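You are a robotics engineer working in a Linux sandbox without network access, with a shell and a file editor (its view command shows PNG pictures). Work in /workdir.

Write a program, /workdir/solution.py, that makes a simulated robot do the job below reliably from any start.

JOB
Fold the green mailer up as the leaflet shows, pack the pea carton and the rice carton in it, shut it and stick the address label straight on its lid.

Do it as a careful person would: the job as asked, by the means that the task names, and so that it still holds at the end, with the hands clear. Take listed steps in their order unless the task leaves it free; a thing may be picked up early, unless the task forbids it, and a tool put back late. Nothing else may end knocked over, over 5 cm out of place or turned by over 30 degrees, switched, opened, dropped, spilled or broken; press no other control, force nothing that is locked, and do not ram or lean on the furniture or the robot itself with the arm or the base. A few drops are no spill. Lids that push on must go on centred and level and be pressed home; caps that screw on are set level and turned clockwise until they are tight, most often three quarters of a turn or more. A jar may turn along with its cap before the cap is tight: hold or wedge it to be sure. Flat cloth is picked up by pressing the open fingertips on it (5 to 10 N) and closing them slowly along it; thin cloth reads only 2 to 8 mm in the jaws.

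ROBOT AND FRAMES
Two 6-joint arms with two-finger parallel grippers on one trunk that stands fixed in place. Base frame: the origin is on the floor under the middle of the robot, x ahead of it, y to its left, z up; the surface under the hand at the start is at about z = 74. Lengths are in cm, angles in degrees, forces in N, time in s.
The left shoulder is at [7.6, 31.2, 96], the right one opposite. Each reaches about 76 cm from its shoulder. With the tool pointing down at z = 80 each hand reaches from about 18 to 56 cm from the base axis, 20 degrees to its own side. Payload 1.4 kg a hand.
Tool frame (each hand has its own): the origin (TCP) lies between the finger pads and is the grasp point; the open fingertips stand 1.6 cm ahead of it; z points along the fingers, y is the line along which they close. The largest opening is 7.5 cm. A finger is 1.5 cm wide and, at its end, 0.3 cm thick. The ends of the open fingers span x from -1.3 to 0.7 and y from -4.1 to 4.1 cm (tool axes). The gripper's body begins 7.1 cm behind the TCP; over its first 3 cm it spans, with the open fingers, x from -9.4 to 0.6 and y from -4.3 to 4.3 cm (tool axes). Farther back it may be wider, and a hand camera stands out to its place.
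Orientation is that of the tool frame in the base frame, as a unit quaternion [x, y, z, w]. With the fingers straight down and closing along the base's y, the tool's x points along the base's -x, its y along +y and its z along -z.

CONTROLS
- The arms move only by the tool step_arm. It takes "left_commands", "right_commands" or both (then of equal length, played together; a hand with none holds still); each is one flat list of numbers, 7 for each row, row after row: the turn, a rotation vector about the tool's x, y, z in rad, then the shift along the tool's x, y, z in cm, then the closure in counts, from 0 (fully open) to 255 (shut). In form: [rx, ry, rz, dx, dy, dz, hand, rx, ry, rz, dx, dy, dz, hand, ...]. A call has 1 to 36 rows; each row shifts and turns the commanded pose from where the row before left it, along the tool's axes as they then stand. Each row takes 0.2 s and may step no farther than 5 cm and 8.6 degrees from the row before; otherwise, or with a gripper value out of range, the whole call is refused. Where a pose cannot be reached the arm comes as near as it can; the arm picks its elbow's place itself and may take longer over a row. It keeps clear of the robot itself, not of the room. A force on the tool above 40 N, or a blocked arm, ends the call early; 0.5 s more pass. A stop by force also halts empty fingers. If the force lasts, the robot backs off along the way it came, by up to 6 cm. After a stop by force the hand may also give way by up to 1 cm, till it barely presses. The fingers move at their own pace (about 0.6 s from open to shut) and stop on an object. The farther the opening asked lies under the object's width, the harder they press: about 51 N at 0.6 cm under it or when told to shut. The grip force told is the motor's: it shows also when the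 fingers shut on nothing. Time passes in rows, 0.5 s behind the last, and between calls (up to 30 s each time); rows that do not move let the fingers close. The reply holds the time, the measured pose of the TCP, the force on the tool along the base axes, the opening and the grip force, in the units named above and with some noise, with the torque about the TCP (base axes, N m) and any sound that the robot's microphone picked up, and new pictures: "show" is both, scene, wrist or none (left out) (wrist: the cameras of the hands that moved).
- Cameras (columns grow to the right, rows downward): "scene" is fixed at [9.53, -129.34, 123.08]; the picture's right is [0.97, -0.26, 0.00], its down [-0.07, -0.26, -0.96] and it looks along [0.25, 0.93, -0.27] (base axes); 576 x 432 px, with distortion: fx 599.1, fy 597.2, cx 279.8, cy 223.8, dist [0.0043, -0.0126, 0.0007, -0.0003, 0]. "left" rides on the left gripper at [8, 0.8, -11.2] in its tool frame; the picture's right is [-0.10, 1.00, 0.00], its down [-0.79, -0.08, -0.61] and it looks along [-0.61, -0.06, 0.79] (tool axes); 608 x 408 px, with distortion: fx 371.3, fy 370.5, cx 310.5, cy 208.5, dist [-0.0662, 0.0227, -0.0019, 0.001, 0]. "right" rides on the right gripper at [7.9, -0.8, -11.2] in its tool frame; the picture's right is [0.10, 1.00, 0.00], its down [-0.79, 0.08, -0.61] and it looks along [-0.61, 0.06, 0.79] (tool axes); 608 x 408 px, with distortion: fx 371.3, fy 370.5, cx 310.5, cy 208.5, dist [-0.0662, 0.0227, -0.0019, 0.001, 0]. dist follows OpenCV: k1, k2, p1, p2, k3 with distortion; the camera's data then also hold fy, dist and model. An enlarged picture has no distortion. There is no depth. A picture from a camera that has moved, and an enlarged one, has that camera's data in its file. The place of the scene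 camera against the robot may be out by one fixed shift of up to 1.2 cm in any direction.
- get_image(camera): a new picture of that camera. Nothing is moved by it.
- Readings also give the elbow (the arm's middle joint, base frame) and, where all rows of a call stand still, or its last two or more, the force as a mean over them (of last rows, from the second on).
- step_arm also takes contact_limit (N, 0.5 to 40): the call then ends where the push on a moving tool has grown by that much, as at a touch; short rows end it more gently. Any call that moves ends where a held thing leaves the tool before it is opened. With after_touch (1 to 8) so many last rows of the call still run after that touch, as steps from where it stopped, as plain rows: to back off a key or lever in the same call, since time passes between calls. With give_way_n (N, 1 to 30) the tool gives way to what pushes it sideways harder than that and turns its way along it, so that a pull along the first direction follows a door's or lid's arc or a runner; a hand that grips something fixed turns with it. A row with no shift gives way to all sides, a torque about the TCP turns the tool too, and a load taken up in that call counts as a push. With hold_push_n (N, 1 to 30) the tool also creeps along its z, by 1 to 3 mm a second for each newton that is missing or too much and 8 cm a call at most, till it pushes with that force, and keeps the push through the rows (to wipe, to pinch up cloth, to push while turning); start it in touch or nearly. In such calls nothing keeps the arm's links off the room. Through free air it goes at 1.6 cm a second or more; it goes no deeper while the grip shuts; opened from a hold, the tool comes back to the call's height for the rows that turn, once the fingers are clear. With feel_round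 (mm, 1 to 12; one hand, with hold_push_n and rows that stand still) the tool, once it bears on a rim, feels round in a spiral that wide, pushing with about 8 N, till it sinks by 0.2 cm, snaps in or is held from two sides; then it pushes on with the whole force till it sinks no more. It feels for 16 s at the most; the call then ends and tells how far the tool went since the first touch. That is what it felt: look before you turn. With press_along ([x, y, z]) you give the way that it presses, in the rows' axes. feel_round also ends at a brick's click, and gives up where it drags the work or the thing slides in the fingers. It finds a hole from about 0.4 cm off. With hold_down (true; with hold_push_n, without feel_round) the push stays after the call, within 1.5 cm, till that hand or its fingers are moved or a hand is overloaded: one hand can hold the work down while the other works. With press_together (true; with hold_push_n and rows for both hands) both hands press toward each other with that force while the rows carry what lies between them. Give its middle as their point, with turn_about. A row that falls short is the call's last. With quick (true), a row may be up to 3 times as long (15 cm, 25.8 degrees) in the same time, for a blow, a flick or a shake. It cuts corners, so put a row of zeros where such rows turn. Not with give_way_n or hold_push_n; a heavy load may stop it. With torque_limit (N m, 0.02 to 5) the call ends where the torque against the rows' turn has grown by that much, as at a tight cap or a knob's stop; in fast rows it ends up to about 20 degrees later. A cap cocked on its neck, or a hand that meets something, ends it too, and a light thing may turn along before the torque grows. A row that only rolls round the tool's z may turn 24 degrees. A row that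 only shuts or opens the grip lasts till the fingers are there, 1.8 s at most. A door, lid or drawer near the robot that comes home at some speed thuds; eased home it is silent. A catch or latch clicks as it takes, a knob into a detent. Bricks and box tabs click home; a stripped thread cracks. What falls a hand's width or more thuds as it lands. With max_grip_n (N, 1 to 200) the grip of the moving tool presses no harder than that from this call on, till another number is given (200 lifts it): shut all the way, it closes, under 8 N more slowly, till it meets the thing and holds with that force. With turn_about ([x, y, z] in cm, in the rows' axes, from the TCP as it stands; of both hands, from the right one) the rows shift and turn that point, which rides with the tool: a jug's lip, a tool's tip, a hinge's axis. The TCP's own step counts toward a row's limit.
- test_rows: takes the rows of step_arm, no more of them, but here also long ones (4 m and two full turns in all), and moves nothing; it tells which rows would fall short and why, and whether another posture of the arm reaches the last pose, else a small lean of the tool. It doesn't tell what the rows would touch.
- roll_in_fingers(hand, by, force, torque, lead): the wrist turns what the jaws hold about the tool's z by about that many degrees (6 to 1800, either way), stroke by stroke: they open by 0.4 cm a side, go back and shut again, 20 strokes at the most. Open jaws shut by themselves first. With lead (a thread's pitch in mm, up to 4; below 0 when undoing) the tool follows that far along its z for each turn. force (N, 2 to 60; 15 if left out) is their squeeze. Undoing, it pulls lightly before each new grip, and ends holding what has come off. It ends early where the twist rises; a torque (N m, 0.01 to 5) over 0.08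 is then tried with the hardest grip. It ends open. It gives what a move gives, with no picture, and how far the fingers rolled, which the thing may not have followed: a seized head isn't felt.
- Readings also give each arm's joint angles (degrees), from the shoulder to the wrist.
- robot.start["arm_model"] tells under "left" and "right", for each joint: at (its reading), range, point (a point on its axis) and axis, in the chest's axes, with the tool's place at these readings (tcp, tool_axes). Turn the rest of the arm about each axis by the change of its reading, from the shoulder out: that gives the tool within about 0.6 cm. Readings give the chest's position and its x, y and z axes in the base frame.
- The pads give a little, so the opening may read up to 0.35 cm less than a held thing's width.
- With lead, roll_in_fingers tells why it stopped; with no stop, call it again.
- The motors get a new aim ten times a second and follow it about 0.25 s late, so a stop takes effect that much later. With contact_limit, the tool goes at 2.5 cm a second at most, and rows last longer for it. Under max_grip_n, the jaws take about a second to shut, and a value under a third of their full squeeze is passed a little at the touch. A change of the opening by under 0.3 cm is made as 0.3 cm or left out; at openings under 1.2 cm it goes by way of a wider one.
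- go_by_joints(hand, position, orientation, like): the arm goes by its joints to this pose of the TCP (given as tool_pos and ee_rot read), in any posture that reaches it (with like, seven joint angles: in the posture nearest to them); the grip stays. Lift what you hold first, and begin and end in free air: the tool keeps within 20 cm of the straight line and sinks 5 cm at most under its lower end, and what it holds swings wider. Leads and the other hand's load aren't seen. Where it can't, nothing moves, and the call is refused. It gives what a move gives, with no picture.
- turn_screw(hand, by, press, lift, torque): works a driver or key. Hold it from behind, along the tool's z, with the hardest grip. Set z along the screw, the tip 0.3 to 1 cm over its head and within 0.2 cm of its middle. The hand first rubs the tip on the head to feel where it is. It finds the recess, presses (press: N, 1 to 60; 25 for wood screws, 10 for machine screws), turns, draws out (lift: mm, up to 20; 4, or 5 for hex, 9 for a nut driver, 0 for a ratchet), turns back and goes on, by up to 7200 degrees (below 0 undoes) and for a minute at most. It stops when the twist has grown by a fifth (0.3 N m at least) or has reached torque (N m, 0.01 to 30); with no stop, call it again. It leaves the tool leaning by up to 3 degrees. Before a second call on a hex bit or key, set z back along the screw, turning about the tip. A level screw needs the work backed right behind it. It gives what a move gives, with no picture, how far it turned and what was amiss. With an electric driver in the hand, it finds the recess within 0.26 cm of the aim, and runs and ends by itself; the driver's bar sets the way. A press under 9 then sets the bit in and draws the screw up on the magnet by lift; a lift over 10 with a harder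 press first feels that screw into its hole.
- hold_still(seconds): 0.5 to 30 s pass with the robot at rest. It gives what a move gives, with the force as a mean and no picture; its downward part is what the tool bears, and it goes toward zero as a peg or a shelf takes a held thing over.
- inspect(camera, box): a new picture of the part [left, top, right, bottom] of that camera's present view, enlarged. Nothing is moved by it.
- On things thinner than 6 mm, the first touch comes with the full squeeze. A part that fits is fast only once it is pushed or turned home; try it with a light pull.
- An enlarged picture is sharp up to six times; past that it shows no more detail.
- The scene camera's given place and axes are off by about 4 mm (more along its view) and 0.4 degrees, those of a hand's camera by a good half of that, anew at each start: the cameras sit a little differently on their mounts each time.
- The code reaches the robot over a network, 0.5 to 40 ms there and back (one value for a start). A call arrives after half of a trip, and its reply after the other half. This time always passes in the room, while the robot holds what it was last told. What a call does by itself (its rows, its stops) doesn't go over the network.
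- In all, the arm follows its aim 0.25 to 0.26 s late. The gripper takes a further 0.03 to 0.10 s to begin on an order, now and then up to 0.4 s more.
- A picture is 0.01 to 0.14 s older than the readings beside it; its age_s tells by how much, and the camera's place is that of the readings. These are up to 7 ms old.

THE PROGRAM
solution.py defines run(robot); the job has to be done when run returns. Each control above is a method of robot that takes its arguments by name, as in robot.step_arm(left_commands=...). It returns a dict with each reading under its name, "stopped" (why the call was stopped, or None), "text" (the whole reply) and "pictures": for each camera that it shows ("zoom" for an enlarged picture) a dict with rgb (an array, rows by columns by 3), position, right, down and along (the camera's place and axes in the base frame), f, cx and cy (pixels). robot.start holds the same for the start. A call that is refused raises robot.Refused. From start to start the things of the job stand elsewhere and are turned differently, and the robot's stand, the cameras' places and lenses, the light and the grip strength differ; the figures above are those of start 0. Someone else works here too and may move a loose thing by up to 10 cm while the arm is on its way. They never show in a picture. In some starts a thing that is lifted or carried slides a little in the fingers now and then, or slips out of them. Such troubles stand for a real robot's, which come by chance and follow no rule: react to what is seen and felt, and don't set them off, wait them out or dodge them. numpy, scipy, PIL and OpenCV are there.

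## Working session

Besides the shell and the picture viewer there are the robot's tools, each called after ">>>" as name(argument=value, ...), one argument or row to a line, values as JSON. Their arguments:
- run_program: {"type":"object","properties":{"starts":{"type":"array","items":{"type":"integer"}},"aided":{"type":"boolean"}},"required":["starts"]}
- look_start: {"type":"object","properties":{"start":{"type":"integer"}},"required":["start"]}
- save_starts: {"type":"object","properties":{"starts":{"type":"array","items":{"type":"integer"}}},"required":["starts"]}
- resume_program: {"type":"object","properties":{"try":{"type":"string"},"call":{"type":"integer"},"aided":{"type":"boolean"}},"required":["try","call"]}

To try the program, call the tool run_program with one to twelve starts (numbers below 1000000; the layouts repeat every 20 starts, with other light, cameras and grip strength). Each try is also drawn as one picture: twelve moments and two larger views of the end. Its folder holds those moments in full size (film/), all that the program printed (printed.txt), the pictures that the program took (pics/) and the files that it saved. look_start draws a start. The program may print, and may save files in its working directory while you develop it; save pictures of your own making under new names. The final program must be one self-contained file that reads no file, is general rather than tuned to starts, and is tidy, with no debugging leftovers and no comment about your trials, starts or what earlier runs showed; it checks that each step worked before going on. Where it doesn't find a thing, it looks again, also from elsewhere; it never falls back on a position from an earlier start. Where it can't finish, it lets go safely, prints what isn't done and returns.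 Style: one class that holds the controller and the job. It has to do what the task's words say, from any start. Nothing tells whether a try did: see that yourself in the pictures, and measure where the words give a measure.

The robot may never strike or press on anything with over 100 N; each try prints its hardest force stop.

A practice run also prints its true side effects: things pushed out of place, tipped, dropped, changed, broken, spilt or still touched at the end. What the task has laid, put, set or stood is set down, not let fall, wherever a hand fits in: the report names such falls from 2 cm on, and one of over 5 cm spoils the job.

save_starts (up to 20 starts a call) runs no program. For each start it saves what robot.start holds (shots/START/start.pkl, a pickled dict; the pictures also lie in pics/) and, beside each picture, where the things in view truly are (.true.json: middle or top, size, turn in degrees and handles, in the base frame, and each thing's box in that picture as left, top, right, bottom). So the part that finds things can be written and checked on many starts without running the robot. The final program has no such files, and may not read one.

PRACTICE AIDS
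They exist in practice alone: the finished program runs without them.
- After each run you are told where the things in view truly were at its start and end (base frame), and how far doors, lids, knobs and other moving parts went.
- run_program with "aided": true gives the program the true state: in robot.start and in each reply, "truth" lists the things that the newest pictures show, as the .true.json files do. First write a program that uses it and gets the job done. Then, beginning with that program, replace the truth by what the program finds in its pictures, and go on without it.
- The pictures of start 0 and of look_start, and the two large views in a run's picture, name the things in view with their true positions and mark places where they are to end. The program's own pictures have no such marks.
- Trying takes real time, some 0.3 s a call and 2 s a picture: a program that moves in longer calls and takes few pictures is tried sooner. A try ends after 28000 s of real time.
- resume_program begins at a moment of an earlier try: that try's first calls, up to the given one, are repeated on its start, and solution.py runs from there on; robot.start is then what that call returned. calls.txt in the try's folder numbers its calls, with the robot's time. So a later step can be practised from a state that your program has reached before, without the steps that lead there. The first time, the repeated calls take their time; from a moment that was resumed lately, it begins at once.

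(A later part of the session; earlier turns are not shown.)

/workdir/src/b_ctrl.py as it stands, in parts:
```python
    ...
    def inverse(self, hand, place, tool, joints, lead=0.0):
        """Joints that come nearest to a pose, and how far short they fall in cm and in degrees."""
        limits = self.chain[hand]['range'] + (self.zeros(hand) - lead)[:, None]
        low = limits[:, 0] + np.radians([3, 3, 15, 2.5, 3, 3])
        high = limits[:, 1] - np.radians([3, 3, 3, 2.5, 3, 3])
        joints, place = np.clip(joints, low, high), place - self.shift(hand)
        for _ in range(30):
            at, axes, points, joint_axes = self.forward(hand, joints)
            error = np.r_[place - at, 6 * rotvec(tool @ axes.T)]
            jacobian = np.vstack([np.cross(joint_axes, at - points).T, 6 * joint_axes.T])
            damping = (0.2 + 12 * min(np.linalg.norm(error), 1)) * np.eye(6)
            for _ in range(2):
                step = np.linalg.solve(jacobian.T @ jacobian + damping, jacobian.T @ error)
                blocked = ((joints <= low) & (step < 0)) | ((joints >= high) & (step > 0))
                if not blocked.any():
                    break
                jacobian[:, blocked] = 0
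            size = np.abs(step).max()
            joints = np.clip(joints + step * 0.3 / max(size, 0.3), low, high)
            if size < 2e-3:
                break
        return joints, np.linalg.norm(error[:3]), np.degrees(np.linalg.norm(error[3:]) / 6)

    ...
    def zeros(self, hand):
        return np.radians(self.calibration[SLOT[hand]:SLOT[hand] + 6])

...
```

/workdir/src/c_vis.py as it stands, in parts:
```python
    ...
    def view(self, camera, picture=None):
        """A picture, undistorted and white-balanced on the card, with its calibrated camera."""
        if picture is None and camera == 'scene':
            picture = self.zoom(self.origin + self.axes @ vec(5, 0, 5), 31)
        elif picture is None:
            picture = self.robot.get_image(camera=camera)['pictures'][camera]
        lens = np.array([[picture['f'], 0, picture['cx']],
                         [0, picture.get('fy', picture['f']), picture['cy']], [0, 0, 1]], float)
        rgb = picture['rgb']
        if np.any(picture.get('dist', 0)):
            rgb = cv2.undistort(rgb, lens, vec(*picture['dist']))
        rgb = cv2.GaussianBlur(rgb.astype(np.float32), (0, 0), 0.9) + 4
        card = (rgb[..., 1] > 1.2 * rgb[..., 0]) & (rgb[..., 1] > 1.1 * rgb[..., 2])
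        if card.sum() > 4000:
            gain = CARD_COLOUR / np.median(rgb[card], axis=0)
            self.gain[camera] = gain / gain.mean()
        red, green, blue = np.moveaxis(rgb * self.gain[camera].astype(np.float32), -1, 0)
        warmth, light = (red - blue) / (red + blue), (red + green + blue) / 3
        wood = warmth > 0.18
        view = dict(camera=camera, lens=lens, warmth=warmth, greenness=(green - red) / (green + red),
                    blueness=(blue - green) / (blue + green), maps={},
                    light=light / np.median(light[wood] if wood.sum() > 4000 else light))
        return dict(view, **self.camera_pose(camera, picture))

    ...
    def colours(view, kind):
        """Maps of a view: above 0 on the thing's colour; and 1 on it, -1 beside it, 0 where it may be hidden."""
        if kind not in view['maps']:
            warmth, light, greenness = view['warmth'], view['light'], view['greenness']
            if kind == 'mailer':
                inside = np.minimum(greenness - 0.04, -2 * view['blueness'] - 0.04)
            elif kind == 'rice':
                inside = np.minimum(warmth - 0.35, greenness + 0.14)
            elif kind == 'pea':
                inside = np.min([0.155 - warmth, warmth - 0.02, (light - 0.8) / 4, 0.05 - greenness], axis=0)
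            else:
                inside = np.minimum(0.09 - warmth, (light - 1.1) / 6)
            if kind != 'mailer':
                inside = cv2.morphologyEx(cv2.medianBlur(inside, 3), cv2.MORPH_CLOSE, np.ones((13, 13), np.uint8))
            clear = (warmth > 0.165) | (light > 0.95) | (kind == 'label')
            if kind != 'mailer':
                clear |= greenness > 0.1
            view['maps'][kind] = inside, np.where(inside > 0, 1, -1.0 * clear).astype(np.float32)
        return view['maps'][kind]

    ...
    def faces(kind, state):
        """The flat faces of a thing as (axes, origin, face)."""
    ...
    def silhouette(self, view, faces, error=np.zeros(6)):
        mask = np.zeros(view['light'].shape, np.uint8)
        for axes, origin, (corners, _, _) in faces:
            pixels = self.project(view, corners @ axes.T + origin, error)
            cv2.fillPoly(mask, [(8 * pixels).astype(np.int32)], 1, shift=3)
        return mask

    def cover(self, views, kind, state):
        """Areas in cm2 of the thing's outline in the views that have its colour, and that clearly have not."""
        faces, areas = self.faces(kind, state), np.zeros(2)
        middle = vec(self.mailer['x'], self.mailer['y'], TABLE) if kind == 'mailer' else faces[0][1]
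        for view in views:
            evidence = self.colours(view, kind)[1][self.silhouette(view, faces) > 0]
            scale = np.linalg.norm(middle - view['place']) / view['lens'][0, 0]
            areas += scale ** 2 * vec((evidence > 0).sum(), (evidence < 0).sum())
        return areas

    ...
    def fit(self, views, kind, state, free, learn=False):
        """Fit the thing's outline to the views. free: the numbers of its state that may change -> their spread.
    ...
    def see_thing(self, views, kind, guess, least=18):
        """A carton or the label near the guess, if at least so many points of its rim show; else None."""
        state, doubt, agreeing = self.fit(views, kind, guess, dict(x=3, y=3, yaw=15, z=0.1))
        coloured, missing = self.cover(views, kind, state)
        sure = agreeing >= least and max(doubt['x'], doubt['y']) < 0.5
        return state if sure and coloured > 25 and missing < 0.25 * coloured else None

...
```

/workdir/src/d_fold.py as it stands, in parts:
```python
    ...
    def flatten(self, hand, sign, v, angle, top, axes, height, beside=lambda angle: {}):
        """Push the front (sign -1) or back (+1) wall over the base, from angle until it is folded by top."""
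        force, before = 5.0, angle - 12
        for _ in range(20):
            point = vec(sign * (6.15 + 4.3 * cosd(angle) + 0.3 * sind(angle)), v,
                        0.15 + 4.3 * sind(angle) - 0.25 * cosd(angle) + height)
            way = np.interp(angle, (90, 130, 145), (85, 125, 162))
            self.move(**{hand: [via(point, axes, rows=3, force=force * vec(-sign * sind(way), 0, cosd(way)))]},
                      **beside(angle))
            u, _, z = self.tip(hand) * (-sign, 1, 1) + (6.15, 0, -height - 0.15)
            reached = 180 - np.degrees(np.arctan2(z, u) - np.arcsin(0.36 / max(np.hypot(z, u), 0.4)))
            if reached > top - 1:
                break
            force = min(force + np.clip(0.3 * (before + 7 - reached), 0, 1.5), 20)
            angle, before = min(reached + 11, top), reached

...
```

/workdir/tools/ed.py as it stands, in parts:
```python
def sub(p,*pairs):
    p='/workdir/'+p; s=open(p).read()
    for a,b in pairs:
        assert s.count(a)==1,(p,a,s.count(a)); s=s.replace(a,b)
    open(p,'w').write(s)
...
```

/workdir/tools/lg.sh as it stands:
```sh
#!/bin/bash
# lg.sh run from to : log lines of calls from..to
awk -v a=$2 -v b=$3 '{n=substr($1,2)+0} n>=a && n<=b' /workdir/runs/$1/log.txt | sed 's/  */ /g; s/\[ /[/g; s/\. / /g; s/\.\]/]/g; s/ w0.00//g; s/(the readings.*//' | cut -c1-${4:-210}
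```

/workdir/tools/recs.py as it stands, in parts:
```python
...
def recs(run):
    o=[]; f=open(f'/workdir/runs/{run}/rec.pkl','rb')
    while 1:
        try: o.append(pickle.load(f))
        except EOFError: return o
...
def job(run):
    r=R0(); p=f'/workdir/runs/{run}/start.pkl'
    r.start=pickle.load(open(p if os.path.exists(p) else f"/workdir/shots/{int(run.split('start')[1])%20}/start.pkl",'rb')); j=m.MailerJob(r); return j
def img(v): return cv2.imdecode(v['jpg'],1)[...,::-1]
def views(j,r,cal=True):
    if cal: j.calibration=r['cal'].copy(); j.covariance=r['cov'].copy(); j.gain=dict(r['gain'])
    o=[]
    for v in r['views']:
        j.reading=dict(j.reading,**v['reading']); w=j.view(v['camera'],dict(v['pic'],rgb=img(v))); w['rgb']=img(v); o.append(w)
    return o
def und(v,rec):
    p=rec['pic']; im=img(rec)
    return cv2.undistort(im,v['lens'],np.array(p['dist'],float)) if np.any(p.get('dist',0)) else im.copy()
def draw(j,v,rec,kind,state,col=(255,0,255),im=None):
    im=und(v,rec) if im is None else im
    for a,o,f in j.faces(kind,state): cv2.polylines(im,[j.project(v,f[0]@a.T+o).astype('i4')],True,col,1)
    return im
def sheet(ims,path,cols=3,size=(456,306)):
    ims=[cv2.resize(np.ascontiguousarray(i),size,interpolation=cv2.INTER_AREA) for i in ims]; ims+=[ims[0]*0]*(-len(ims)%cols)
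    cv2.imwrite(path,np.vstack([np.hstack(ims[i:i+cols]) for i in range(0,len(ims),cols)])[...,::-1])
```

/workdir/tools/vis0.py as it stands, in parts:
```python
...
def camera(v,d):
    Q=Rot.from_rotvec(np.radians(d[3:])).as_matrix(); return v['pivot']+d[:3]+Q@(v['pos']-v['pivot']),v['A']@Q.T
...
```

```bash
cd /workdir/tools; cat recs.py see.py ed.py; ls ../runs | tail -15; ls ../runs/072_start100
```

```text
import sys,pickle,glob,types,re,os; sys.path.insert(0,'/workdir/tools')
import numpy as np, cv2
np.set_printoptions(precision=2,suppress=True,linewidth=200)
m=types.ModuleType('sol'); exec(''.join(open(f).read() for f in sorted(glob.glob('/workdir/src/[a-e]_*.py'))),m.__dict__)
def recs(run):
    o=[]; f=open(f'/workdir/runs/{run}/rec.pkl','rb')
    while 1:
        try: o.append(pickle.load(f))
        except EOFError: return o
class R0: 
    class Refused(Exception): pass
def job(run):
    r=R0(); p=f'/workdir/runs/{run}/start.pkl'
    r.start=pickle.load(open(p if os.path.exists(p) else f"/workdir/shots/{int(run.split('start')[1])%20}/start.pkl",'rb')); j=m.MailerJob(r); return j
def img(v): return cv2.imdecode(v['jpg'],1)[...,::-1]
def views(j,r,cal=True):
    if cal: j.calibration=r['cal'].copy(); j.covariance=r['cov'].copy(); j.gain=dict(r['gain'])
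    o=[]
    for v in r['views']:
        j.reading=dict(j.reading,**v['reading']); w=j.view(v['camera'],dict(v['pic'],rgb=img(v))); w['rgb']=img(v); o.append(w)
    return o
def und(v,rec):
    p=rec['pic']; im=img(rec)
    return cv2.undistort(im,v['lens'],np.array(p['dist'],float)) if np.any(p.get('dist',0)) else im.copy()
def draw(j,v,rec,kind,state,col=(255,0,255),im=None):
    im=und(v,rec) if im is None else im
    for a,o,f in j.faces(kind,state): cv2.polylines(im,[j.project(v,f[0]@a.T+o).astype('i4')],True,col,1)
    return im
def sheet(ims,path,cols=3,size=(456,306)):
    ims=[cv2.resize(np.ascontiguousarray(i),size,interpolation=cv2.INTER_AREA) for i in ims]; ims+=[ims[0]*0]*(-len(ims)%cols)
    cv2.imwrite(path,np.vstack([np.hstack(ims[i:i+cols]) for i in range(0,len(ims),cols)])[...,::-1])
import sys; sys.path.insert(0,'/workdir/tools')
from recs import *
run=sys.argv[1]; ns=[int(a) for a in sys.argv[2:]]; ims=[]; j=job(run)
for r in recs(run):
    if r['n'] in ns:
        v=views(j,r)
        for w,q in zip(v,r['views']):
            im=und(w,q)
            if r['what']=='thing':
                k=r['kind']; e=j.colours(w,k)[1]; im[e>0]=(im[e>0]*0.7+np.array([0,0,70])).astype('u1'); draw(j,w,None,k,r['guess'],(255,0,0),im)
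                s,d,a=j.fit(v,k,r['guess'],dict(x=3,y=3,yaw=15,z=.1)); draw(j,w,None,k,s,(0,255,0),im); print(r['n'],a,d,j.cover(v,k,s))
            if r['what']=='held':
                k=r['kind']; e=j.colours(w,k)[1]; im[e>0]=(im[e>0]*0.7+np.array([0,0,70])).astype('u1'); draw(j,w,None,k,r['guess'],(255,0,0),im)
                s,d,a=j.fit(v,k,r['guess'],r['free']); draw(j,w,None,k,s,(0,255,0),im); print(r['n'],a,d,j.cover(v,k,s))
            im=(255*(im/255.)**.8).astype('u1'); cv2.putText(im,f"{r['n']} {q['camera']}",(5,25),0,.8,(255,255,0),2); ims.append(im)
sheet(ims,'/tmp/a.jpg',3,(500,340))
def sub(p,*pairs):
    p='/workdir/'+p; s=open(p).read()
    for a,b in pairs:
        assert s.count(a)==1,(p,a,s.count(a)); s=s.replace(a,b)
    open(p,'w').write(s)
def cut(p,a,b,new):
    p='/workdir/'+p; s=open(p).read(); i=s.index(a); k=s.index(b,i) if b else len(s); open(p,'w').write(s[:i]+new+s[k:])
069_start100
069_start102
069_start109
069_start113
069_start114
069_start117
070_start100
070_start102
071_start100
071_start102
071_start113
071_start114
072_start100
072_start102
072_start114
calls.txt
film
film.png
log.txt
pics
printed.txt
rec.pkl
sheet0.jpg
solution.py
start.pkl
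state0_0.pkl
state1_0.pkl
state2_0.pkl
state3_0.pkl
state4_0.pkl
state5_0.pkl
state6_0.pkl
state7_0.pkl
state8_0.pkl
state8_1.pkl
```

```bash
cd /workdir/tools; cat > wb.py <<'E'
from recs import *
run=sys.argv[1]; j=job(run)
for r in recs(run):
    for v in r['views']:
        if v['camera']!='left': continue
        rgb=cv2.GaussianBlur(img(v).astype('f4'),(0,0),.9)+4
        card=(rgb[...,1]>1.2*rgb[...,0])&(rgb[...,1]>1.1*rgb[...,2])
        w=(rgb[...,0]-rgb[...,2])/(rgb[...,0]+rgb[...,2]); wood=(w>0.12)&(rgb[...,0]>rgb[...,1])
        # finger region
        print(r['n'],r['what'],r['step'][:10],card.sum(),np.median(rgb[card],0) if card.sum() else '', 'wood',np.median(rgb[wood],0) if wood.sum() else '',round(float(np.median(w[wood])),3) if wood.sum() else '',r['gain']['left'])
E
python3 wb.py 072_start100; python3 see.py 072_start100 201 203 218
```

```text
6 mailer survey 82625 [ 83.59 116.61  89.16] wood [155.18 123.63  84.94] 0.28 [0.96 1.02 1.02]
10 mailer survey 37306 [ 85.35 119.52  91.24] wood [144.51 114.26  79.47] 0.276 [0.96 1.02 1.02]
14 mailer survey 76126 [ 91.28 127.8   97.54] wood [161.71 128.43  88.83] 0.275 [0.96 1.02 1.02]
18 mailer survey 92294 [ 86.87 120.51  92.46] wood [146.06 115.82  82.47] 0.277 [0.96 1.02 1.02]
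22 mailer survey 89231 [ 86.17 121.35  92.65] wood [164.99 134.42  98.63] 0.188 [0.97 1.02 1.01]
26 mailer survey 69749 [ 94.72 131.84 100.89] wood [190.48 154.62 114.49] 0.211 [0.96 1.02 1.02]
28 edge survey 69755 [ 83.33 116.25  89.01] wood [169.52 138.02 102.32] 0.209 [0.96 1.02 1.02]
30 thing survey 33814 [ 97.05 134.83 102.99] wood [153.45 122.34  85.37] 0.28 [0.96 1.02 1.02]
32 thing survey 46545 [ 93.09 129.56  99.11] wood [154.32 122.17  84.89] 0.282 [0.96 1.02 1.02]
38 mailer place_blan 70633 [ 91.15 127.78  97.57] wood [169.57 135.41  95.99] 0.246 [0.97 1.02 1.01]
50 mailer place_blan 70569 [ 97.59 135.84 104.08] wood [186.41 149.7  107.04] 0.244 [0.96 1.02 1.01]
67 mailer raise_fron 68791 [ 91.9  128.59  98.57] wood [165.21 131.68  94.16] 0.243 [0.97 1.02 1.01]
91 mailer fold_front 60734 [ 88.92 123.68  95.15] wood [161.37 128.84  92.9 ] 0.226 [0.96 1.02 1.01]
118 mailer fold_back 50254 [ 75.41 103.67  79.73] wood [158.6  125.92  90.47] 0.239 [0.95 1.03 1.02]
132 mailer fold_ears  50284 [ 78.93 108.76  83.48] wood [162.43 129.99  95.05] 0.234 [0.95 1.03 1.02]
146 mailer fold_ears  47229 [ 73.43 101.17  78.19] wood [169.   135.31  98.35] 0.229 [0.96 1.03 1.01]
168 mailer fold_side  45554 [60.69 83.82 64.26] wood [142.91 113.68  82.09] 0.23 [0.96 1.03 1.01]
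178 mailer fold_side  83795 [69.73 96.99 74.84] wood [142.44 113.74  78.53] 0.273 [0.96 1.03 1.01]
198 mailer fold_side  28188 [49.62 68.09 51.12] wood [152.94 121.73  88.35] 0.248 [0.94 1.02 1.03]
201 thing pack p 19974 [ 79.24 111.4   85.77] wood [158.99 126.27  88.15] 0.277 [0.97 1.02 1.01]
203 thing pack p 10573 [48.79 65.15 44.83] wood [171.66 139.51  95.46] 0.193 [0.9  1.   1.11]
209 mailer pack p 29359 [56.78 77.25 58.59] wood [164.   130.71  94.92] 0.249 [0.94 1.03 1.03]
216 thing pack p 20210 [ 74.07 104.22  80.24] wood [148.93 118.03  82.37] 0.277 [0.97 1.02 1.01]
218 thing pack p 10638 [49.85 66.53 45.78] wood [174.41 142.04  97.24] 0.19 [0.9  1.   1.11]
224 mailer pack p 29949 [55.95 76.16 57.59] wood [160.46 127.65  92.58] 0.249 [0.94 1.03 1.03]
201 72 {'x': np.float64(0.22668744352004289), 'y': np.float64(0.2119451194832024), 'yaw': np.float64(0.807481376976916), 'z': np.float64(0.09277376497599787)} [57.83  6.3 ]
203 22 {'x': np.float64(0.24323305042717158), 'y': np.float64(0.45532703351261233), 'yaw': np.float64(1.217218456097345), 'z': np.float64(0.09993736830170553)} [35.34 16.07]
218 22 {'x': np.float64(0.24274479618274025), 'y': np.float64(0.4360890989425974), 'yaw': np.float64(1.2832965555560856), 'z': np.float64(0.09942229213210681)} [35.2  15.65]
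```

View /tmp/a.jpg

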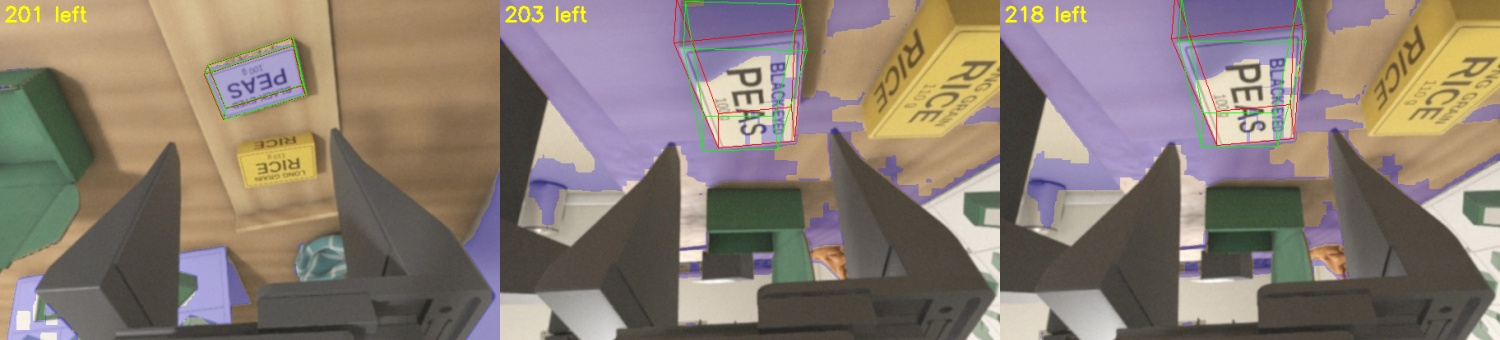

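```bash
cd /workdir/tools; cat > e1.py <<'E'
from ed import *
sub('src/c_vis.py',
("if card.sum() > 4000:\n            gain = CARD","if self.edge is None and card.sum() > 4000:\n            gain = CARD"),
('"""A picture, undistorted and white-balanced on the card, with its calibrated camera."""','"""A picture, undistorted and white-balanced as on the flat blank, with its calibrated camera."""'),
("blueness=(blue - green) / (blue + green), maps={},","blueness=(blue - green) / (blue + green), maps={}, pale=0.155,"),
("inside = np.min([0.155 - warmth, warmth - 0.02,","inside = np.min([view['pale'] - warmth, warmth,"),
("clear = (warmth > 0.165) |","clear = (warmth > view['pale'] + 0.01) |"),
("""        state, doubt, agreeing = self.fit(views, kind, guess, dict(x=3, y=3, yaw=15, z=0.1))
""","""        for view in views if kind == 'pea' else ():
            # Glare pales the wood, so the limit is set halfway between the carton and what lies round it.
            mask = self.silhouette(view, self.faces(kind, guess))
            ring = cv2.dilate(mask, np.ones((41, 41))) > mask
            if mask.any() and ring.any():
                middle = (np.median(view['warmth'][mask > 0]) + np.median(view['warmth'][ring])) / 2
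                view.update(pale=np.clip(middle, 0.1, 0.155), maps={})
        state, doubt, agreeing = self.fit(views, kind, guess, dict(x=3, y=3, yaw=15, z=0.1))
"""))
sub('tools/recs.py',("if cal: j.calibration","if cal: j.edge=24 if r['step']!='survey' else None; j.calibration"))
E
python3 e1.py; cat > t.py <<'E'
from recs import *
for run in ('072_start100',):
  j=job(run); g=None; ims=[]
  for r in recs(run):
    if r['step']=='survey': g=r['gain']
    if r['what']=='thing' and r['kind']=='pea':
        r['gain']=g; v=views(j,r); s=j.see_thing(v,'pea',r['guess']); t=r['T']['pea carton']
        print(r['n'],v[0]['pale'],s and (np.array([s['x'],s['y']])-t['centre'][:2],s['yaw']-t['yaw']),j.fit(v,'pea',r['guess'],dict(x=3,y=3,yaw=15,z=.1))[1:])
        im=und(v[0],r['views'][0]); e=j.colours(v[0],'pea')[1]; im[e>0]=(im[e>0]*0.7+np.array([0,0,70])).astype('u1'); s and draw(j,v[0],None,'pea',s,(0,255,0),im); ims.append(im)
sheet(ims[1:4],'/tmp/a.jpg',3,(500,340))
E
python3 t.py
```

```text
30 0.15122506 (array([0.01, 0.  ]), np.float64(179.61097411789314)) ({'x': np.float64(0.23655789193870833), 'y': np.float64(0.2363628974709016), 'yaw': np.float64(0.7423669565219935), 'z': np.float64(0.09393352300196445)}, np.int64(66))
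201 0.155 (array([-0.01,  0.05]), np.float64(180.29073664049474)) ({'x': np.float64(0.22592362496663032), 'y': np.float64(0.2120324959714864), 'yaw': np.float64(0.7855822134973672), 'z': np.float64(0.09239985550563724)}, np.int64(80))
203 0.13972695 None ({'x': np.float64(0.23491849007855028), 'y': np.float64(0.3248453495032199), 'yaw': np.float64(0.7835832001488295), 'z': np.float64(0.0898013238400043)}, np.int64(56))
216 0.155 (array([-0.03,  0.05]), np.float64(180.157843733182)) ({'x': np.float64(0.22467700989752432), 'y': np.float64(0.21156690086507085), 'yaw': np.float64(0.7838324784329211), 'z': np.float64(0.09233410865022268)}, np.int64(78))
218 0.13816603 None ({'x': np.float64(0.23438159590404317), 'y': np.float64(0.31458006408286376), 'yaw': np.float64(0.7862468123066249), 'z': np.float64(0.088910169575254)}, np.int64(57))
```

View /tmp/a.jpg

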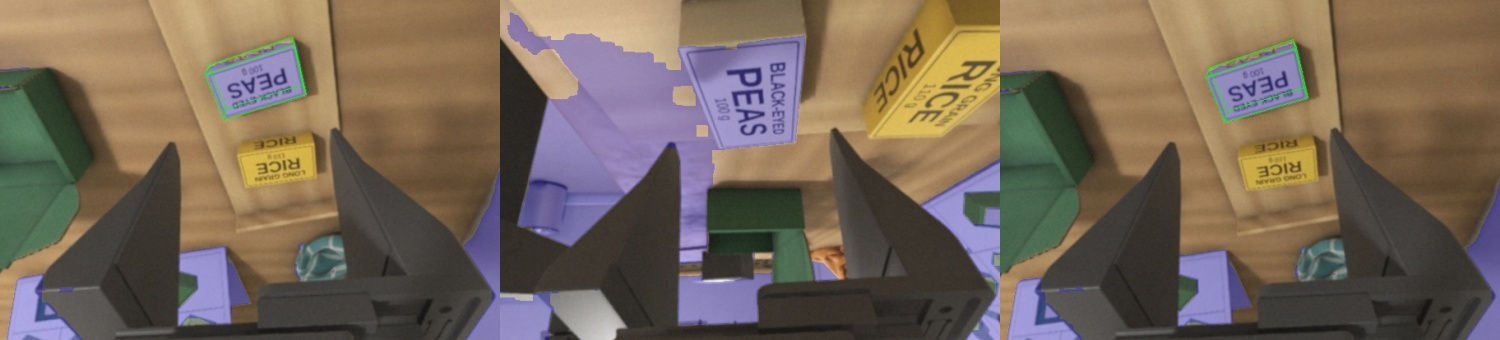

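```bash
cd /workdir/tools; cat > e2.py <<'E'
from ed import *
sub('src/c_vis.py',
("""        faces, areas = self.faces(kind, state), np.zeros(2)
""","""        faces, areas = self.faces(kind, state)[:1 if kind in ('pea', 'rice') else None], np.zeros(2)
"""),
('''"""Areas in cm2 of the thing's outline in the views that have its colour, and that clearly have not."""''',
 '''"""Areas in cm2 of the thing (of a carton, its top) that have its colour, and that clearly have not."""'''),
("sure and coloured > 25 and","sure and coloured > 20 and"))
sub('src/a_head.py',("low = limits[:, 0] + np.radians([3, 3, 15, 2.5, 3, 3])","low = limits[:, 0] + np.radians([3, 3, 26, 2.5, 3, 3])"))
sub('src/d_fold.py',
("way = np.interp(angle, (90, 130, 145), (85, 125, 162))","way = min(before + (18 if sign > 0 else 4), 162)"),
("if reached > top - 1:\n","if reached > top - 1 or np.hypot(z, u) < 2.5:\n"))
E
python3 e2.py; python3 t.py; ./lg.sh 072_start114 40 100 230
```

```text
30 0.15122506 (array([0.01, 0.  ]), np.float64(179.61097411789314)) ({'x': np.float64(0.23655789193870833), 'y': np.float64(0.2363628974709016), 'yaw': np.float64(0.7423669565219935), 'z': np.float64(0.09393352300196445)}, np.int64(66))
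201 0.155 (array([-0.01,  0.05]), np.float64(180.29073664049474)) ({'x': np.float64(0.22592362496663032), 'y': np.float64(0.2120324959714864), 'yaw': np.float64(0.7855822134973672), 'z': np.float64(0.09239985550563724)}, np.int64(80))
203 0.13972695 (array([0.02, 0.11]), np.float64(179.76642422383088)) ({'x': np.float64(0.23491849007855028), 'y': np.float64(0.3248453495032199), 'yaw': np.float64(0.7835832001488295), 'z': np.float64(0.0898013238400043)}, np.int64(56))
216 0.155 (array([-0.03,  0.05]), np.float64(180.157843733182)) ({'x': np.float64(0.22467700989752432), 'y': np.float64(0.21156690086507085), 'yaw': np.float64(0.7838324784329211), 'z': np.float64(0.09233410865022268)}, np.int64(78))
218 0.13816603 (array([0.02, 0.11]), np.float64(179.6831605144157)) ({'x': np.float64(0.23438159590404317), 'y': np.float64(0.31458006408286376), 'yaw': np.float64(0.7862468123066249), 'z': np.float64(0.088910169575254)}, np.int64(57))
[40] drag L[42.5 -32.6 0 ] d[-0.5 -0 -0.3] F[1 0 13] a1 R[29.4 -2 0.5] d[-0.1 0.2 0.2] F[1 1 17] a0
[41] drag L[41 -31.4 0 ] d[-0.7 0.5 -0.3] F[6 -3 10] a2 R[31 -3.8 0.5] d[0.3 -0.3 0.2] F[-4 6 15] a1
[42] drag L[39.8 -30.3 0 ] d[-0.3 0.3 -0.3] F[5 -4 9] a1 R[32.5 -5.3 0.5] d[0.1 -0.1 0.2] F[-3 5 13] a0
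[43] drag L[38.9 -29.3 0 ] d[-0.1 0.1 -0.3] F[5 -4 9] a0 R[34 -6.7 0.5] d[0 0.1 0.2] F[-3 4 11] a1
[44] drag L[38.1 -28.4 0.1] d[0.1 -0.1 -0.2] F[7 -4 7] a0 R[35.3 -7.7 0.4] d[-0.2 0.3 0.1] F[-6 2 14] a1
[45] drag L[37.2 -27.5 0 ] d[0.1 -0.2 -0.3] F[5 -4 9] a1 R[36.4 -8.6 0.4] d[-0.4 0.4 0.1] F[-7 2 15] a1
[46] drag L[36.4 -26.5 0 ] d[0 -0.2 -0.3] F[4 -4 8] a1 R[37.6 -9.6 0.4] d[-0.4 0.3 0.1] F[-5 4 13] a2
[47] drag L[35.7 -25.5 0 ] d[0.1 -0.3 -0.3] F[5 -4 9] a1 R[38.7 -10.5 0.4] d[-0.5 0.4 0.1] F[-4 4 14] a2
[48] drag L[34.9 -24.4 0 ] d[0.1 -0.3 -0.3] F[6 -2 6] a1 R[39.8 -11.3 0.4] d[-0.5 0.3 0.1] F[-7 2 13] a2
[49] drag L[34.3 -23.2 0 ] d[0.1 -0.3 -0.3] F[5 -3 4] a1 R[41 -12.1 0.3] d[-0.5 0.3 0 ] F[-8 2 12] a2
[50] drag L[33.8 -22.2 0.1] d[-0 -0.3 -0.2] F[2 -5 8] a1 R[42 -12.8 0.3] d[-0.5 0.2 0 ] F[-5 2 13] a2
[51] drag L[33.9 -22.4 14.4] d[0.1 -0.2 0.1] F[-1 -1 -3] a1 R[41.9 -12.8 14.5] d[-0.1 -0 0.2] F[0 0 -3] a0
[52] park.both L[-3 -19.2 19.3] d[-0 -0.2 0.3] F[5 2 0] w7.45 a0 R[-2.9 -19.2 19.1] d[0.1 -0.2 0.1] F[4 2 1] w7.49 a0
[55] LOOK True err 0.19 0.07 0.1 b=0 || true | 37.9 5.6 -1
[55] DONE place_blank | 37.9 5.6 -1
[55] STEP 1 raise_front 0 t 57.6 real 69
[56] raise_front L[10.3 -4.5 7.1] d[-0 0 0.1] F[-2 0 2] a0 R[-13 -5.6 2.7] d[0 0.1 0.2] F[-3 -7 1] w7.22 a1
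[57] raise_front.press L[10.1 -4.4 2.4] d[-0.2 0.1 0.1] F[4 1 1] a0
[58] raise_front.press L[10.1 -4.7 0.2] d[-0.2 -0.2 -0.1] F[0 -1 19] a1
[59] lift_front_edge R[-11.2 -5.6 0.5] d[0.2 0.1 0.5] F[-6 -1 2] w6.94 a0
[60] lift_front_edge R[-10.6 -5.8 4.5] d[0.3 -0.1 0.3] F[-9 -6 -1] w6.94 a0
[61] lift_front_edge R[-8.4 -6 9.8] d[0.2 -0.3 0.2] F[-12 -8 1] w6.94 a0
[62] lift_front_edge R[-13 -5.5 4.2] d[-0.1 0.2 0.1] F[2 5 -1] w6.90 a0
[63] raise_front R[-1.1 -6 13.7] d[0.2 0.5 0.8] F[-5 -1 1] w6.01 a2
[64] raise_front R[2.9 -6.2 14.8] d[0.8 0.3 0.5] F[-4 -1 -2] w0.23 a3
[66] raise_front R[-2.9 -6.1 12.3] d[0.6 0.4 0.7] F[6 6 -4] w0.23 a2
[67] raise_front L[-4.1 -25 17.1] d[-0.1 -0 0.1] F[4 0 0] w7.49 a0
[68] raise_front R[-8.3 -12.1 8.5] d[0 0.1 0.3] F[2 3 -2] w4.02 a0
[69] park.both L[-3.1 -19 18.9] d[-0.1 -0 -0.1] F[-5 -1 -3] w7.49 a0 R[-3 -19.1 19 ] d[0 -0.1 0 ] F[0 -1 -1] w7.49 a0
[72] LOOK True err 0.25 0.04 -0.2 bw=35 fw=53 b=0 || true | 38.4 5.0 2
[72] DONE raise_front | 38.4 5.0 2
[72] STEP 2 fold_front 0 t 105.1 real 128
[73] fold_front L[3.2 -12.7 14.2] d[0.2 -0.2 0.2] F[2 0 0] a1 R[-2.3 -8 10.9] d[-0.1 -0 -0.1] F[0 0 1] a0
[74] fold_front.press L[2.9 -4.5 2.4] d[-0.1 -0 0.1] F[1 -1 2] a0
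[75] fold_front.press L[2.7 -4.8 0.2] d[-0.3 -0.3 -0.1] F[-2 -1 18] a1
[76] feel_height.press R[-2.3 -3.6 2.4] d[-0.1 -0.1 0.1] F[1 0 3] a0
[77] feel_height.press R[-2.4 -3.6 0.7] d[-0.2 -0.1 0.4] F[-2 -2 15] a0
[78] fold_front R[-9.7 -3.6 2.9] d[0 -0.1 0.1] F[-3 -3 2] a0
[79] fold_front L[2.5 -4.7 0.2] d[-0.5 -0.2 -0.1] F[4 -1 16] a1 R[-6.6 -3.9 4.3] d[-0.1 -0.4 -0.1] F[-6 -2 1] a1
[80] flatten R[-5.2 -4.2 4.7] d[0.4 -0.7 -0.1] F[-7 -2 -1] a1
[81] flatten R[-4.2 -4.2 4.5] d[0.2 -0.7 -0 ] F[-7 -2 5] a1
[82] flatten R[-3.3 -4.1 4 ] d[0.1 -0.6 0.1] F[-7 -2 5] a1
[83] flatten R[-4.6 -4.1 2.3] d[-1.9 -0.6 -0.9] F[-5 -1 6] a4
[84] flatten R[-5.4 -4.3 1.4] d[-2.9 -0.8 -1.6] F[-5 2 3] a7
[85] flatten R[-5.4 -4.6 0.7] d[-3.1 -1.1 -1.7] F[-11 -2 6] a7
[87] fold_front R[-8.2 -3.5 10.2] d[0.1 0 0.3] F[2 3 -2] a0
[88] fold_front L[3 -4.4 12.8] d[0.1 0.2 0.1] F[0 0 -3] a0
[89] park.both L[-3.2 -19 18.9] d[-0.2 -0 -0.1] F[-1 0 -1] w7.49 a0 R[-3 -18.9 19.1] d[0 0.1 0.1] F[-2 0 0] w7.49 a0
[92] LOOK True err 0.25 0.01 -0.3 fw=66 bw=34 lfe=-2 rfe=-0 b=0 || true | 39.6 4.6 10
[92] FAILED fold_front | 39.6 4.6 10
[92] STEP 2 fold_front 1 t 144.3 real 172
[93] fold_front L[3.1 -12.5 14 ] d[0.1 -0 -0 ] F[-3 0 2] a0 R[-2.3 -8.2 11.3] d[-0.1 -0.2 0.3] F[-4 -1 2] a0
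[94] fold_front.press L[2.9 -4.5 2.5] d[-0.1 0 0.2] F[1 0 3] a0
[95] fold_front.press L[2.7 -4.9 0.2] d[-0.3 -0.4 -0.1] F[0 -1 18] a1
[96] feel_height.press R[-2.4 -3.5 2.4] d[-0.2 -0 0.1] F[0 0 2] a0
[97] feel_height.press R[-2.6 -3.6 0.7] d[-0.4 -0.1 0.4] F[-2 -3 15] a1
[98] fold_front R[-9.5 -3.4 2.8] d[0.2 0.1 0.1] F[-2 -1 2] a0
[99] fold_front L[2.5 -4.8 0.3] d[-0.5 -0.3 -0 ] F[1 -1 14] a1 R[-6.1 -3.7 4.8] d[0.4 -0.2 0.4] F[-9 -3 2] a1
[100] flatten R[-4.6 -3.8 5.4] d[1 -0.3 0.5] F[-7 -2 1] a2Traceback (most recent call last):
  File "/workdir/tools/e2.py", line 9, in <module>
    sub('src/a_head.py',("low = limits[:, 0] + np.radians([3, 3, 15, 2.5, 3, 3])","low = limits[:, 0] + np.radians([3, 3, 26, 2.5, 3, 3])"))
    ~~~^^^^^^^^^^^^^^^^^^^^^^^^^^^^^^^^^^^^^^^^^^^^^^^^^^^^^^^^^^^^^^^^^^^^^^^^^^^^^^^^^^^^^^^^^^^^^^^^^^^^^^^^^^^^^^^^^^^^^^^^^^^^^^^^^^^^^
  File "/workdir/tools/ed.py", line 4, in sub
    assert s.count(a)==1,(p,a,s.count(a)); s=s.replace(a,b)
           ^^^^^^^^^^^^^
AssertionError: ('/workdir/src/a_head.py', 'low = limits[:, 0] + np.radians([3, 3, 15, 2.5, 3, 3])', 0)
```

```bash
cd /workdir/tools; sed -i "s#sub('src/a_head.py',(\"low#sub('src/b_ctrl.py',(\"low#" e2.py; python3 - <<'E'
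s=open('e2.py').read(); i=s.index("sub('src/c_vis.py'"); k=s.index("sub('src/b_ctrl.py'"); exec(s[:i]+s[k:])
E
./lg.sh 072_start100 147 198 200; ./lg.sh 072_start114 168 225 200
```

```text
[147] hold_base L[-0.3 -8 14.2] d[0.2 -0 0.2] F[-6 -3 0] a0 R[-0.6 -23.1 15.1] d[0.4 -0.1 0.1] F[-1 1 1] w4.90 a1
[148] hold_base.press L[-0.5 -4.1 2.3] d[-0 0.1 0 ] F[1 1 1] a0
[149] hold_base.press L[-0.7 -4.3 0.3] d[-0.2 -0.1 0 ] F[-2 -1 18] a1
[150] raise_side R[-1.2 -20.9 0.1] d[-0.2 0.6 0.1] F[-3 -6 0] w4.96 a2
[151] raise_side R[-1.2 -19.9 3.9] d[-0.2 0.5 0.2] F[4 -6 0] w4.96 a1
[152] raise_side R[-1.2 -19.2 1.3] d[-0.2 -0.2 -0 ] F[0 0 0] w4.90 a0
[153] raise_side R[-1.3 -17 2.7] d[-0.3 0.2 0.1] F[2 0 -2] w0.22 a1
[154] raise_side R[-1.4 -10.5 8.1] d[-0.4 -0.4 -0.4] F[-3 -6 -2] w0.22 a1
[156] raise_side R[-0.8 -15 12.7] d[0.2 -0.1 0.1] F[0 3 -3] w4.03 a0
[159] square_walls R[-0.1 -22.1 15 ] d[-0.1 -0.1 -0 ] F[2 0 -2] w5.05 a0
[160] roll_side R[-0.8 -10.1 1.9] d[0.2 0.5 -0.1] F[0 -6 4] w3.07 a1
[161] roll_side R[-0.6 -9.9 1.7] d[0.4 0.1 0.4] F[2 3 -1] w0.84 a1
[162] roll_side R[-0.9 -10.1 0.5] d[0.1 -0.1 0.1] F[0 1 15] w0.93 a0 heard: click, click
[163] roll_side R[-0.8 -10 9.1] d[0.2 -0 0.1] F[0 -1 -2] w2.45 a0
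[164] fold_side L[-0.6 -4.3 12.7] d[-0 0.1 0.1] F[0 2 -2] a1 R[-0.7 -10.1 12.8] d[0.1 -0.1 0.2] F[0 1 -3] w2.45 a0
[165] park.both L[-2.9 -19 19 ] d[0.1 0 0 ] F[0 0 -1] w7.50 a0 R[-2.9 -19.1 19.3] d[0.1 -0.1 0.3] F[0 2 -2] w7.47 a0
[168] LOOK True err -0.07 -0.22 -0.0 rw=88 rt=86 ri=96 b=0 || true lbe=87 lfe=89 rbe=86? rfe=90 rw=90 rt=83 ri=96 | 41.5 -1.9 -2
[168] DONE fold_side r lbe=87 lfe=89 rbe=86? rfe=90 rw=90 rt=83 ri=96 | 41.5 -1.9 -2
[168] STEP 7 fold_side l 0 t 370.0 real 462
[169] hold_base L[-0.7 -23 15 ] d[0.3 -0 0 ] F[-3 1 0] w4.90 a0 R[-0.4 -8 14 ] d[0.1 -0 0 ] F[-6 -3 -1] a0
[170] hold_base.press R[-0.6 -4.3 2.1] d[-0.1 -0.1 -0.2] F[0 0 2] a0
[171] hold_base.press R[-0.8 -4.6 0.4] d[-0.3 -0.4 0.1] F[-2 -2 20] a1
[172] raise_side L[-1.3 -21.2 0.1] d[-0.3 0.3 0.1] F[-6 -8 2] w4.96 a1
[173] raise_side L[-1.3 -20.2 3.8] d[-0.3 0.3 0 ] F[3 -7 1] w4.96 a1
[174] raise_side L[-1.2 -19 1.3] d[-0.2 0 -0 ] F[-1 -1 2] w4.90 a0
[175] raise_side L[-1.2 -17.2 2.5] d[-0.2 0.1 -0.1] F[0 -1 -2] a1
[176] raise_side L[-0.8 -19.7 7.1] d[0.2 0.1 0 ] F[2 0 -3] w4.99 a0
[178] LOOK True err -0.03 0.01 -0.4 b=0 || true fw=91 bw=90 lbe=87? lfe=72 lt=7 rbe=90 rfe=90 rw=90 rt=83 ri=96 | 41.5 -2.0 -2
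[179] raise_side L[-1.2 -20.9 0.1] d[-0.2 0.6 0.1] F[-3 -7 0] w5.02 a1
[180] raise_side L[-1.3 -20 3.1] d[-0.3 0.4 -0.6] F[5 -7 -3] w4.96 a3
[182] move R[-0.8 -5.1 0.4] d[-0.3 -0.8 0.1] F[-1 -2 22] a2
[183] move L[-1 -18.7 1 ] d[-0 0.3 -0.3] F[2 -2 0] w4.99 a1
[183] raise_side L[-1 -18.7 1 ] d[-0 0.3 -0.3] F[2 -2 0] w4.99 a1
[184] raise_side L[-0.7 -16.4 3 ] d[0.3 0.9 0.3] F[3 -2 0] w0.22 a3
[185] raise_side L[-0.5 -9.9 8.7] d[0.5 0.2 0.2] F[-2 -5 0] w0.22 a2
[187] raise_side L[-0.9 -14.5 12.6] d[0.1 0.3 -0.1] F[-1 1 -3] w4.00 a1
[188] roll_side L[-1.2 -8.9 1.7] d[-0.2 1.8 -0.3] F[-4 -5 5] w3.01 a4
[189] roll_side L[-0.9 -8.7 1.7] d[0.1 1.3 0.4] F[3 7 1] w0.90 a3
[190] roll_side L[-1.3 -8.8 0.3] d[-0.3 1.2 -0.1] F[0 2 12] w1.02 a3 heard: click, click
[191] roll_side L[-0.9 -9.6 9 ] d[0.1 0.4 0 ] F[-1 1 -3] w2.54 a2
[192] fold_side L[-0.7 -9.4 12.6] d[0.2 0.2 -0.1] F[0 0 -2] w2.54 a1 R[-1 -5.1 12.4] d[-0.2 -0.1 -0.3] F[-2 -2 -2] a1
[193] park.both L[-2.8 -18.9 19 ] d[0.2 0.1 -0 ] F[-3 0 -2] w7.50 a2 R[-3.1 -18.9 19 ] d[-0.1 0.1 0 ] F[1 1 -2] w7.47 a1
[198] LOOK True err 0.04 -0.15 0.5 lw=86 lt=69 li=97 b=0 || true fw=91? bw=90? lbe=87? lfe=90 lw=90 lt=82 li=97 lG=9 rbe=90? rfe=90 rw=90 rt=83 ri=96 | 41.4 -3.1 -1
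[198] DONE fold_side l fw=91? bw=90? lbe=87? lfe=90 lw=90 lt=82 li=97 lG=9 rbe=90? rfe=90 rw=90 rt=83 ri=96 | 41.4 -3.1 -1
[198] STEP 8 pack p 0 t 437.2 real 559
[168] LOOK True err 0.27 -0.00 -0.5 lfe=86 lbe=89 bw=81 fw=90 b=0 || true lbe=88 lfe=89 lG=3 rbe=85 rfe=88 | 40.4 4.6 11
[168] DONE fold_ears l lbe=88 lfe=89 lG=3 rbe=85 rfe=88 | 40.4 4.6 11
[168] STEP 6 fold_side r 0 t 348.7 real 427
[169] hold_base L[-0.5 -8 14 ] d[0 -0 0] F[-4 -5 0] a0 R[-0.8 -23 15.3] d[0.2 -0 0.3] F[-4 0 0] w4.91 a1
[170] hold_base.press L[-0.6 -4.3 2.3] d[-0.1 -0.1 -0 ] F[0 0 3] a0
[171] hold_base.press L[-1 -4.6 0.2] d[-0.5 -0.4 -0.1] F[-1 0 20] a1
[172] raise_side R[-1.4 -20.7 0.3] d[-0.4 0.8 0.3] F[-2 -7 0] w4.95 a2
[173] raise_side R[-1.4 -19.9 3.9] d[-0.4 0.5 0.2] F[4 -6 0] w4.95 a1
[174] raise_side R[-1.1 -19 1.5] d[-0.1 0 0.2] F[1 -1 3] w4.91 a0
[175] raise_side R[-1.1 -17.3 2.9] d[-0.1 -0 0.2] F[1 0 -2] a0
[176] raise_side R[-0.8 -20.1 7.5] d[0.2 -0.3 0.5] F[1 0 -2] w5.03 a1
[178] LOOK True err 0.24 -0.03 -0.0 b=0 || true fw=90 bw=80 lbe=88 lfe=89 lG=3? rbe=85 rfe=88 rt=7 | 40.4 4.6 11
[179] raise_side R[-1.3 -20.5 0.3] d[-0.3 1 0.3] F[-2 -5 0] w5.07 a2
[180] raise_side R[-1.1 -18.6 4.1] d[-0.1 1.8 0.4] F[2 -5 1] w5.07 a3
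[181] raise_side R[-1.1 -19.1 1.5] d[-0.1 -0.1 0.2] F[-1 -1 3] w5.03 a0
[182] raise_side R[-1.4 -16.9 2.7] d[-0.4 0.3 0.1] F[2 0 -2] w0.20 a2
[183] raise_side R[-1.4 -10.7 8.4] d[-0.4 -0.6 -0.1] F[-3 -7 0] w0.20 a1
[185] raise_side R[-1 -14.9 13.1] d[0 0 0.5] F[0 0 -4] w4.02 a0
[188] square_walls R[-0.3 -22.1 15 ] d[-0.3 -0.1 0 ] F[1 -1 -1] w4.99 a0
[189] roll_side R[-1.1 -9.9 2 ] d[-0.1 0.7 0.1] F[-2 -5 5] w3.20 a1
[190] roll_side R[-1 -9.9 1.4] d[0 0.1 0.1] F[3 3 -2] w0.90 a0
[191] roll_side R[-1.2 -9.8 1 ] d[-0.2 0.2 0.6] F[-3 0 17] w0.90 a0
[192] roll_side R[-0.9 -9.9 9.4] d[0.1 0.1 0.4] F[4 2 -2] w2.50 a0
[193] fold_side L[-0.8 -4.5 12.7] d[0.1 0 0.1] F[1 -1 -2] a0 R[-0.7 -9.8 13 ] d[0.2 0.1 0.4] F[6 3 -1] w2.50 a0
[194] park.both L[-3 -19.1 19.1] d[0 -0.1 0.1] F[0 1 -2] w7.49 a0 R[-3 -19.1 19.2] d[-0 -0.1 0.2] F[2 1 -1] w7.49 a0
[197] LOOK True err 0.28 0.09 0.2 rw=50 rt=67 ri=29 b=0 || true fw=90? bw=80? lbe=88 lfe=89 lG=3 rbe=85? rfe=88 rw=51 rt=39 ri=65 | 40.6 4.5 11
[197] FAILED fold_side r fw=90? bw=80? lbe=88 lfe=89 lG=3 rbe=85? rfe=88 rw=51 rt=39 ri=65 | 40.6 4.5 11
[197] STEP 6 fold_side r 1 t 428.6 real 535
[198] hold_base L[-0.5 -8 14.1] d[-0 0 0.1] F[-4 -4 -2] a0 R[-0.8 -23.1 15.4] d[0.2 -0.1 0.4] F[-4 1 0] w4.99 a1
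[199] hold_base.press L[-0.7 -4.2 2.5] d[-0.2 -0 0.2] F[0 -1 2] a0
[200] hold_base.press L[-1.1 -4.5 0.1] d[-0.6 -0.3 -0.2] F[-1 -3 20] a1
[203] square_walls R[-0.3 -22.1 15 ] d[-0.3 -0.1 0 ] F[-3 -1 -1] w4.99 a1
[204] roll_side R[-2.2 -10 1.1] d[-1.2 0.7 -0.8] F[-4 -5 2] w3.08 a3
[205] roll_side R[-1.6 -9.9 1.1] d[-0.6 0.1 -0.2] F[4 3 0] w0.86 a1
[206] roll_side R[-1.8 -9.8 0.5] d[-0.8 0.2 0.1] F[-2 0 17] w0.94 a2
[207] roll_side R[-0.9 -10.1 9.5] d[0.1 -0.1 0.5] F[0 0 -1] w2.50 a0
[208] fold_side L[-1 -4.2 12.9] d[-0 0.3 0.2] F[2 1 -2] a0 R[-0.9 -10.2 12.7] d[-0 -0.1 0.1] F[0 0 -3] w2.50 a0
[209] park.both L[-2.9 -19 19.1] d[0.1 0 0.1] F[0 0 -2] w7.49 a0 R[-3.1 -19 19.2] d[-0.1 0 0.2] F[2 2 -1] w7.49 a0
[212] LOOK True err 0.29 0.06 -0.3 rw=50 rt=70 ri=34 b=0 || true fw=90? bw=80? lbe=88 lfe=89 rbe=85? rfe=88 rw=52 rt=39 ri=69 | 40.7 4.5 12
[212] FAILED fold_side r fw=90? bw=80? lbe=88 lfe=89 rbe=85? rfe=88 rw=52 rt=39 ri=69 | 40.7 4.5 12
[213] retreat L[-2.2 -19.6 24.7] d[0.1 -0 0.2] F[-1 0 -2] w7.49 a0 R[-5.2 -19.1 25 ] d[-0.2 -0.1 0.3] F[-2 0 -2] w7.49 a0
[214] park.both L[-2.9 -19.1 19 ] d[0.1 -0.1 0 ] F[-1 -2 2] w7.49 a0 R[-3 -19.1 19.2] d[-0 -0.1 0.2] F[0 0 2] w7.49 a0
[214] END 479.7
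```

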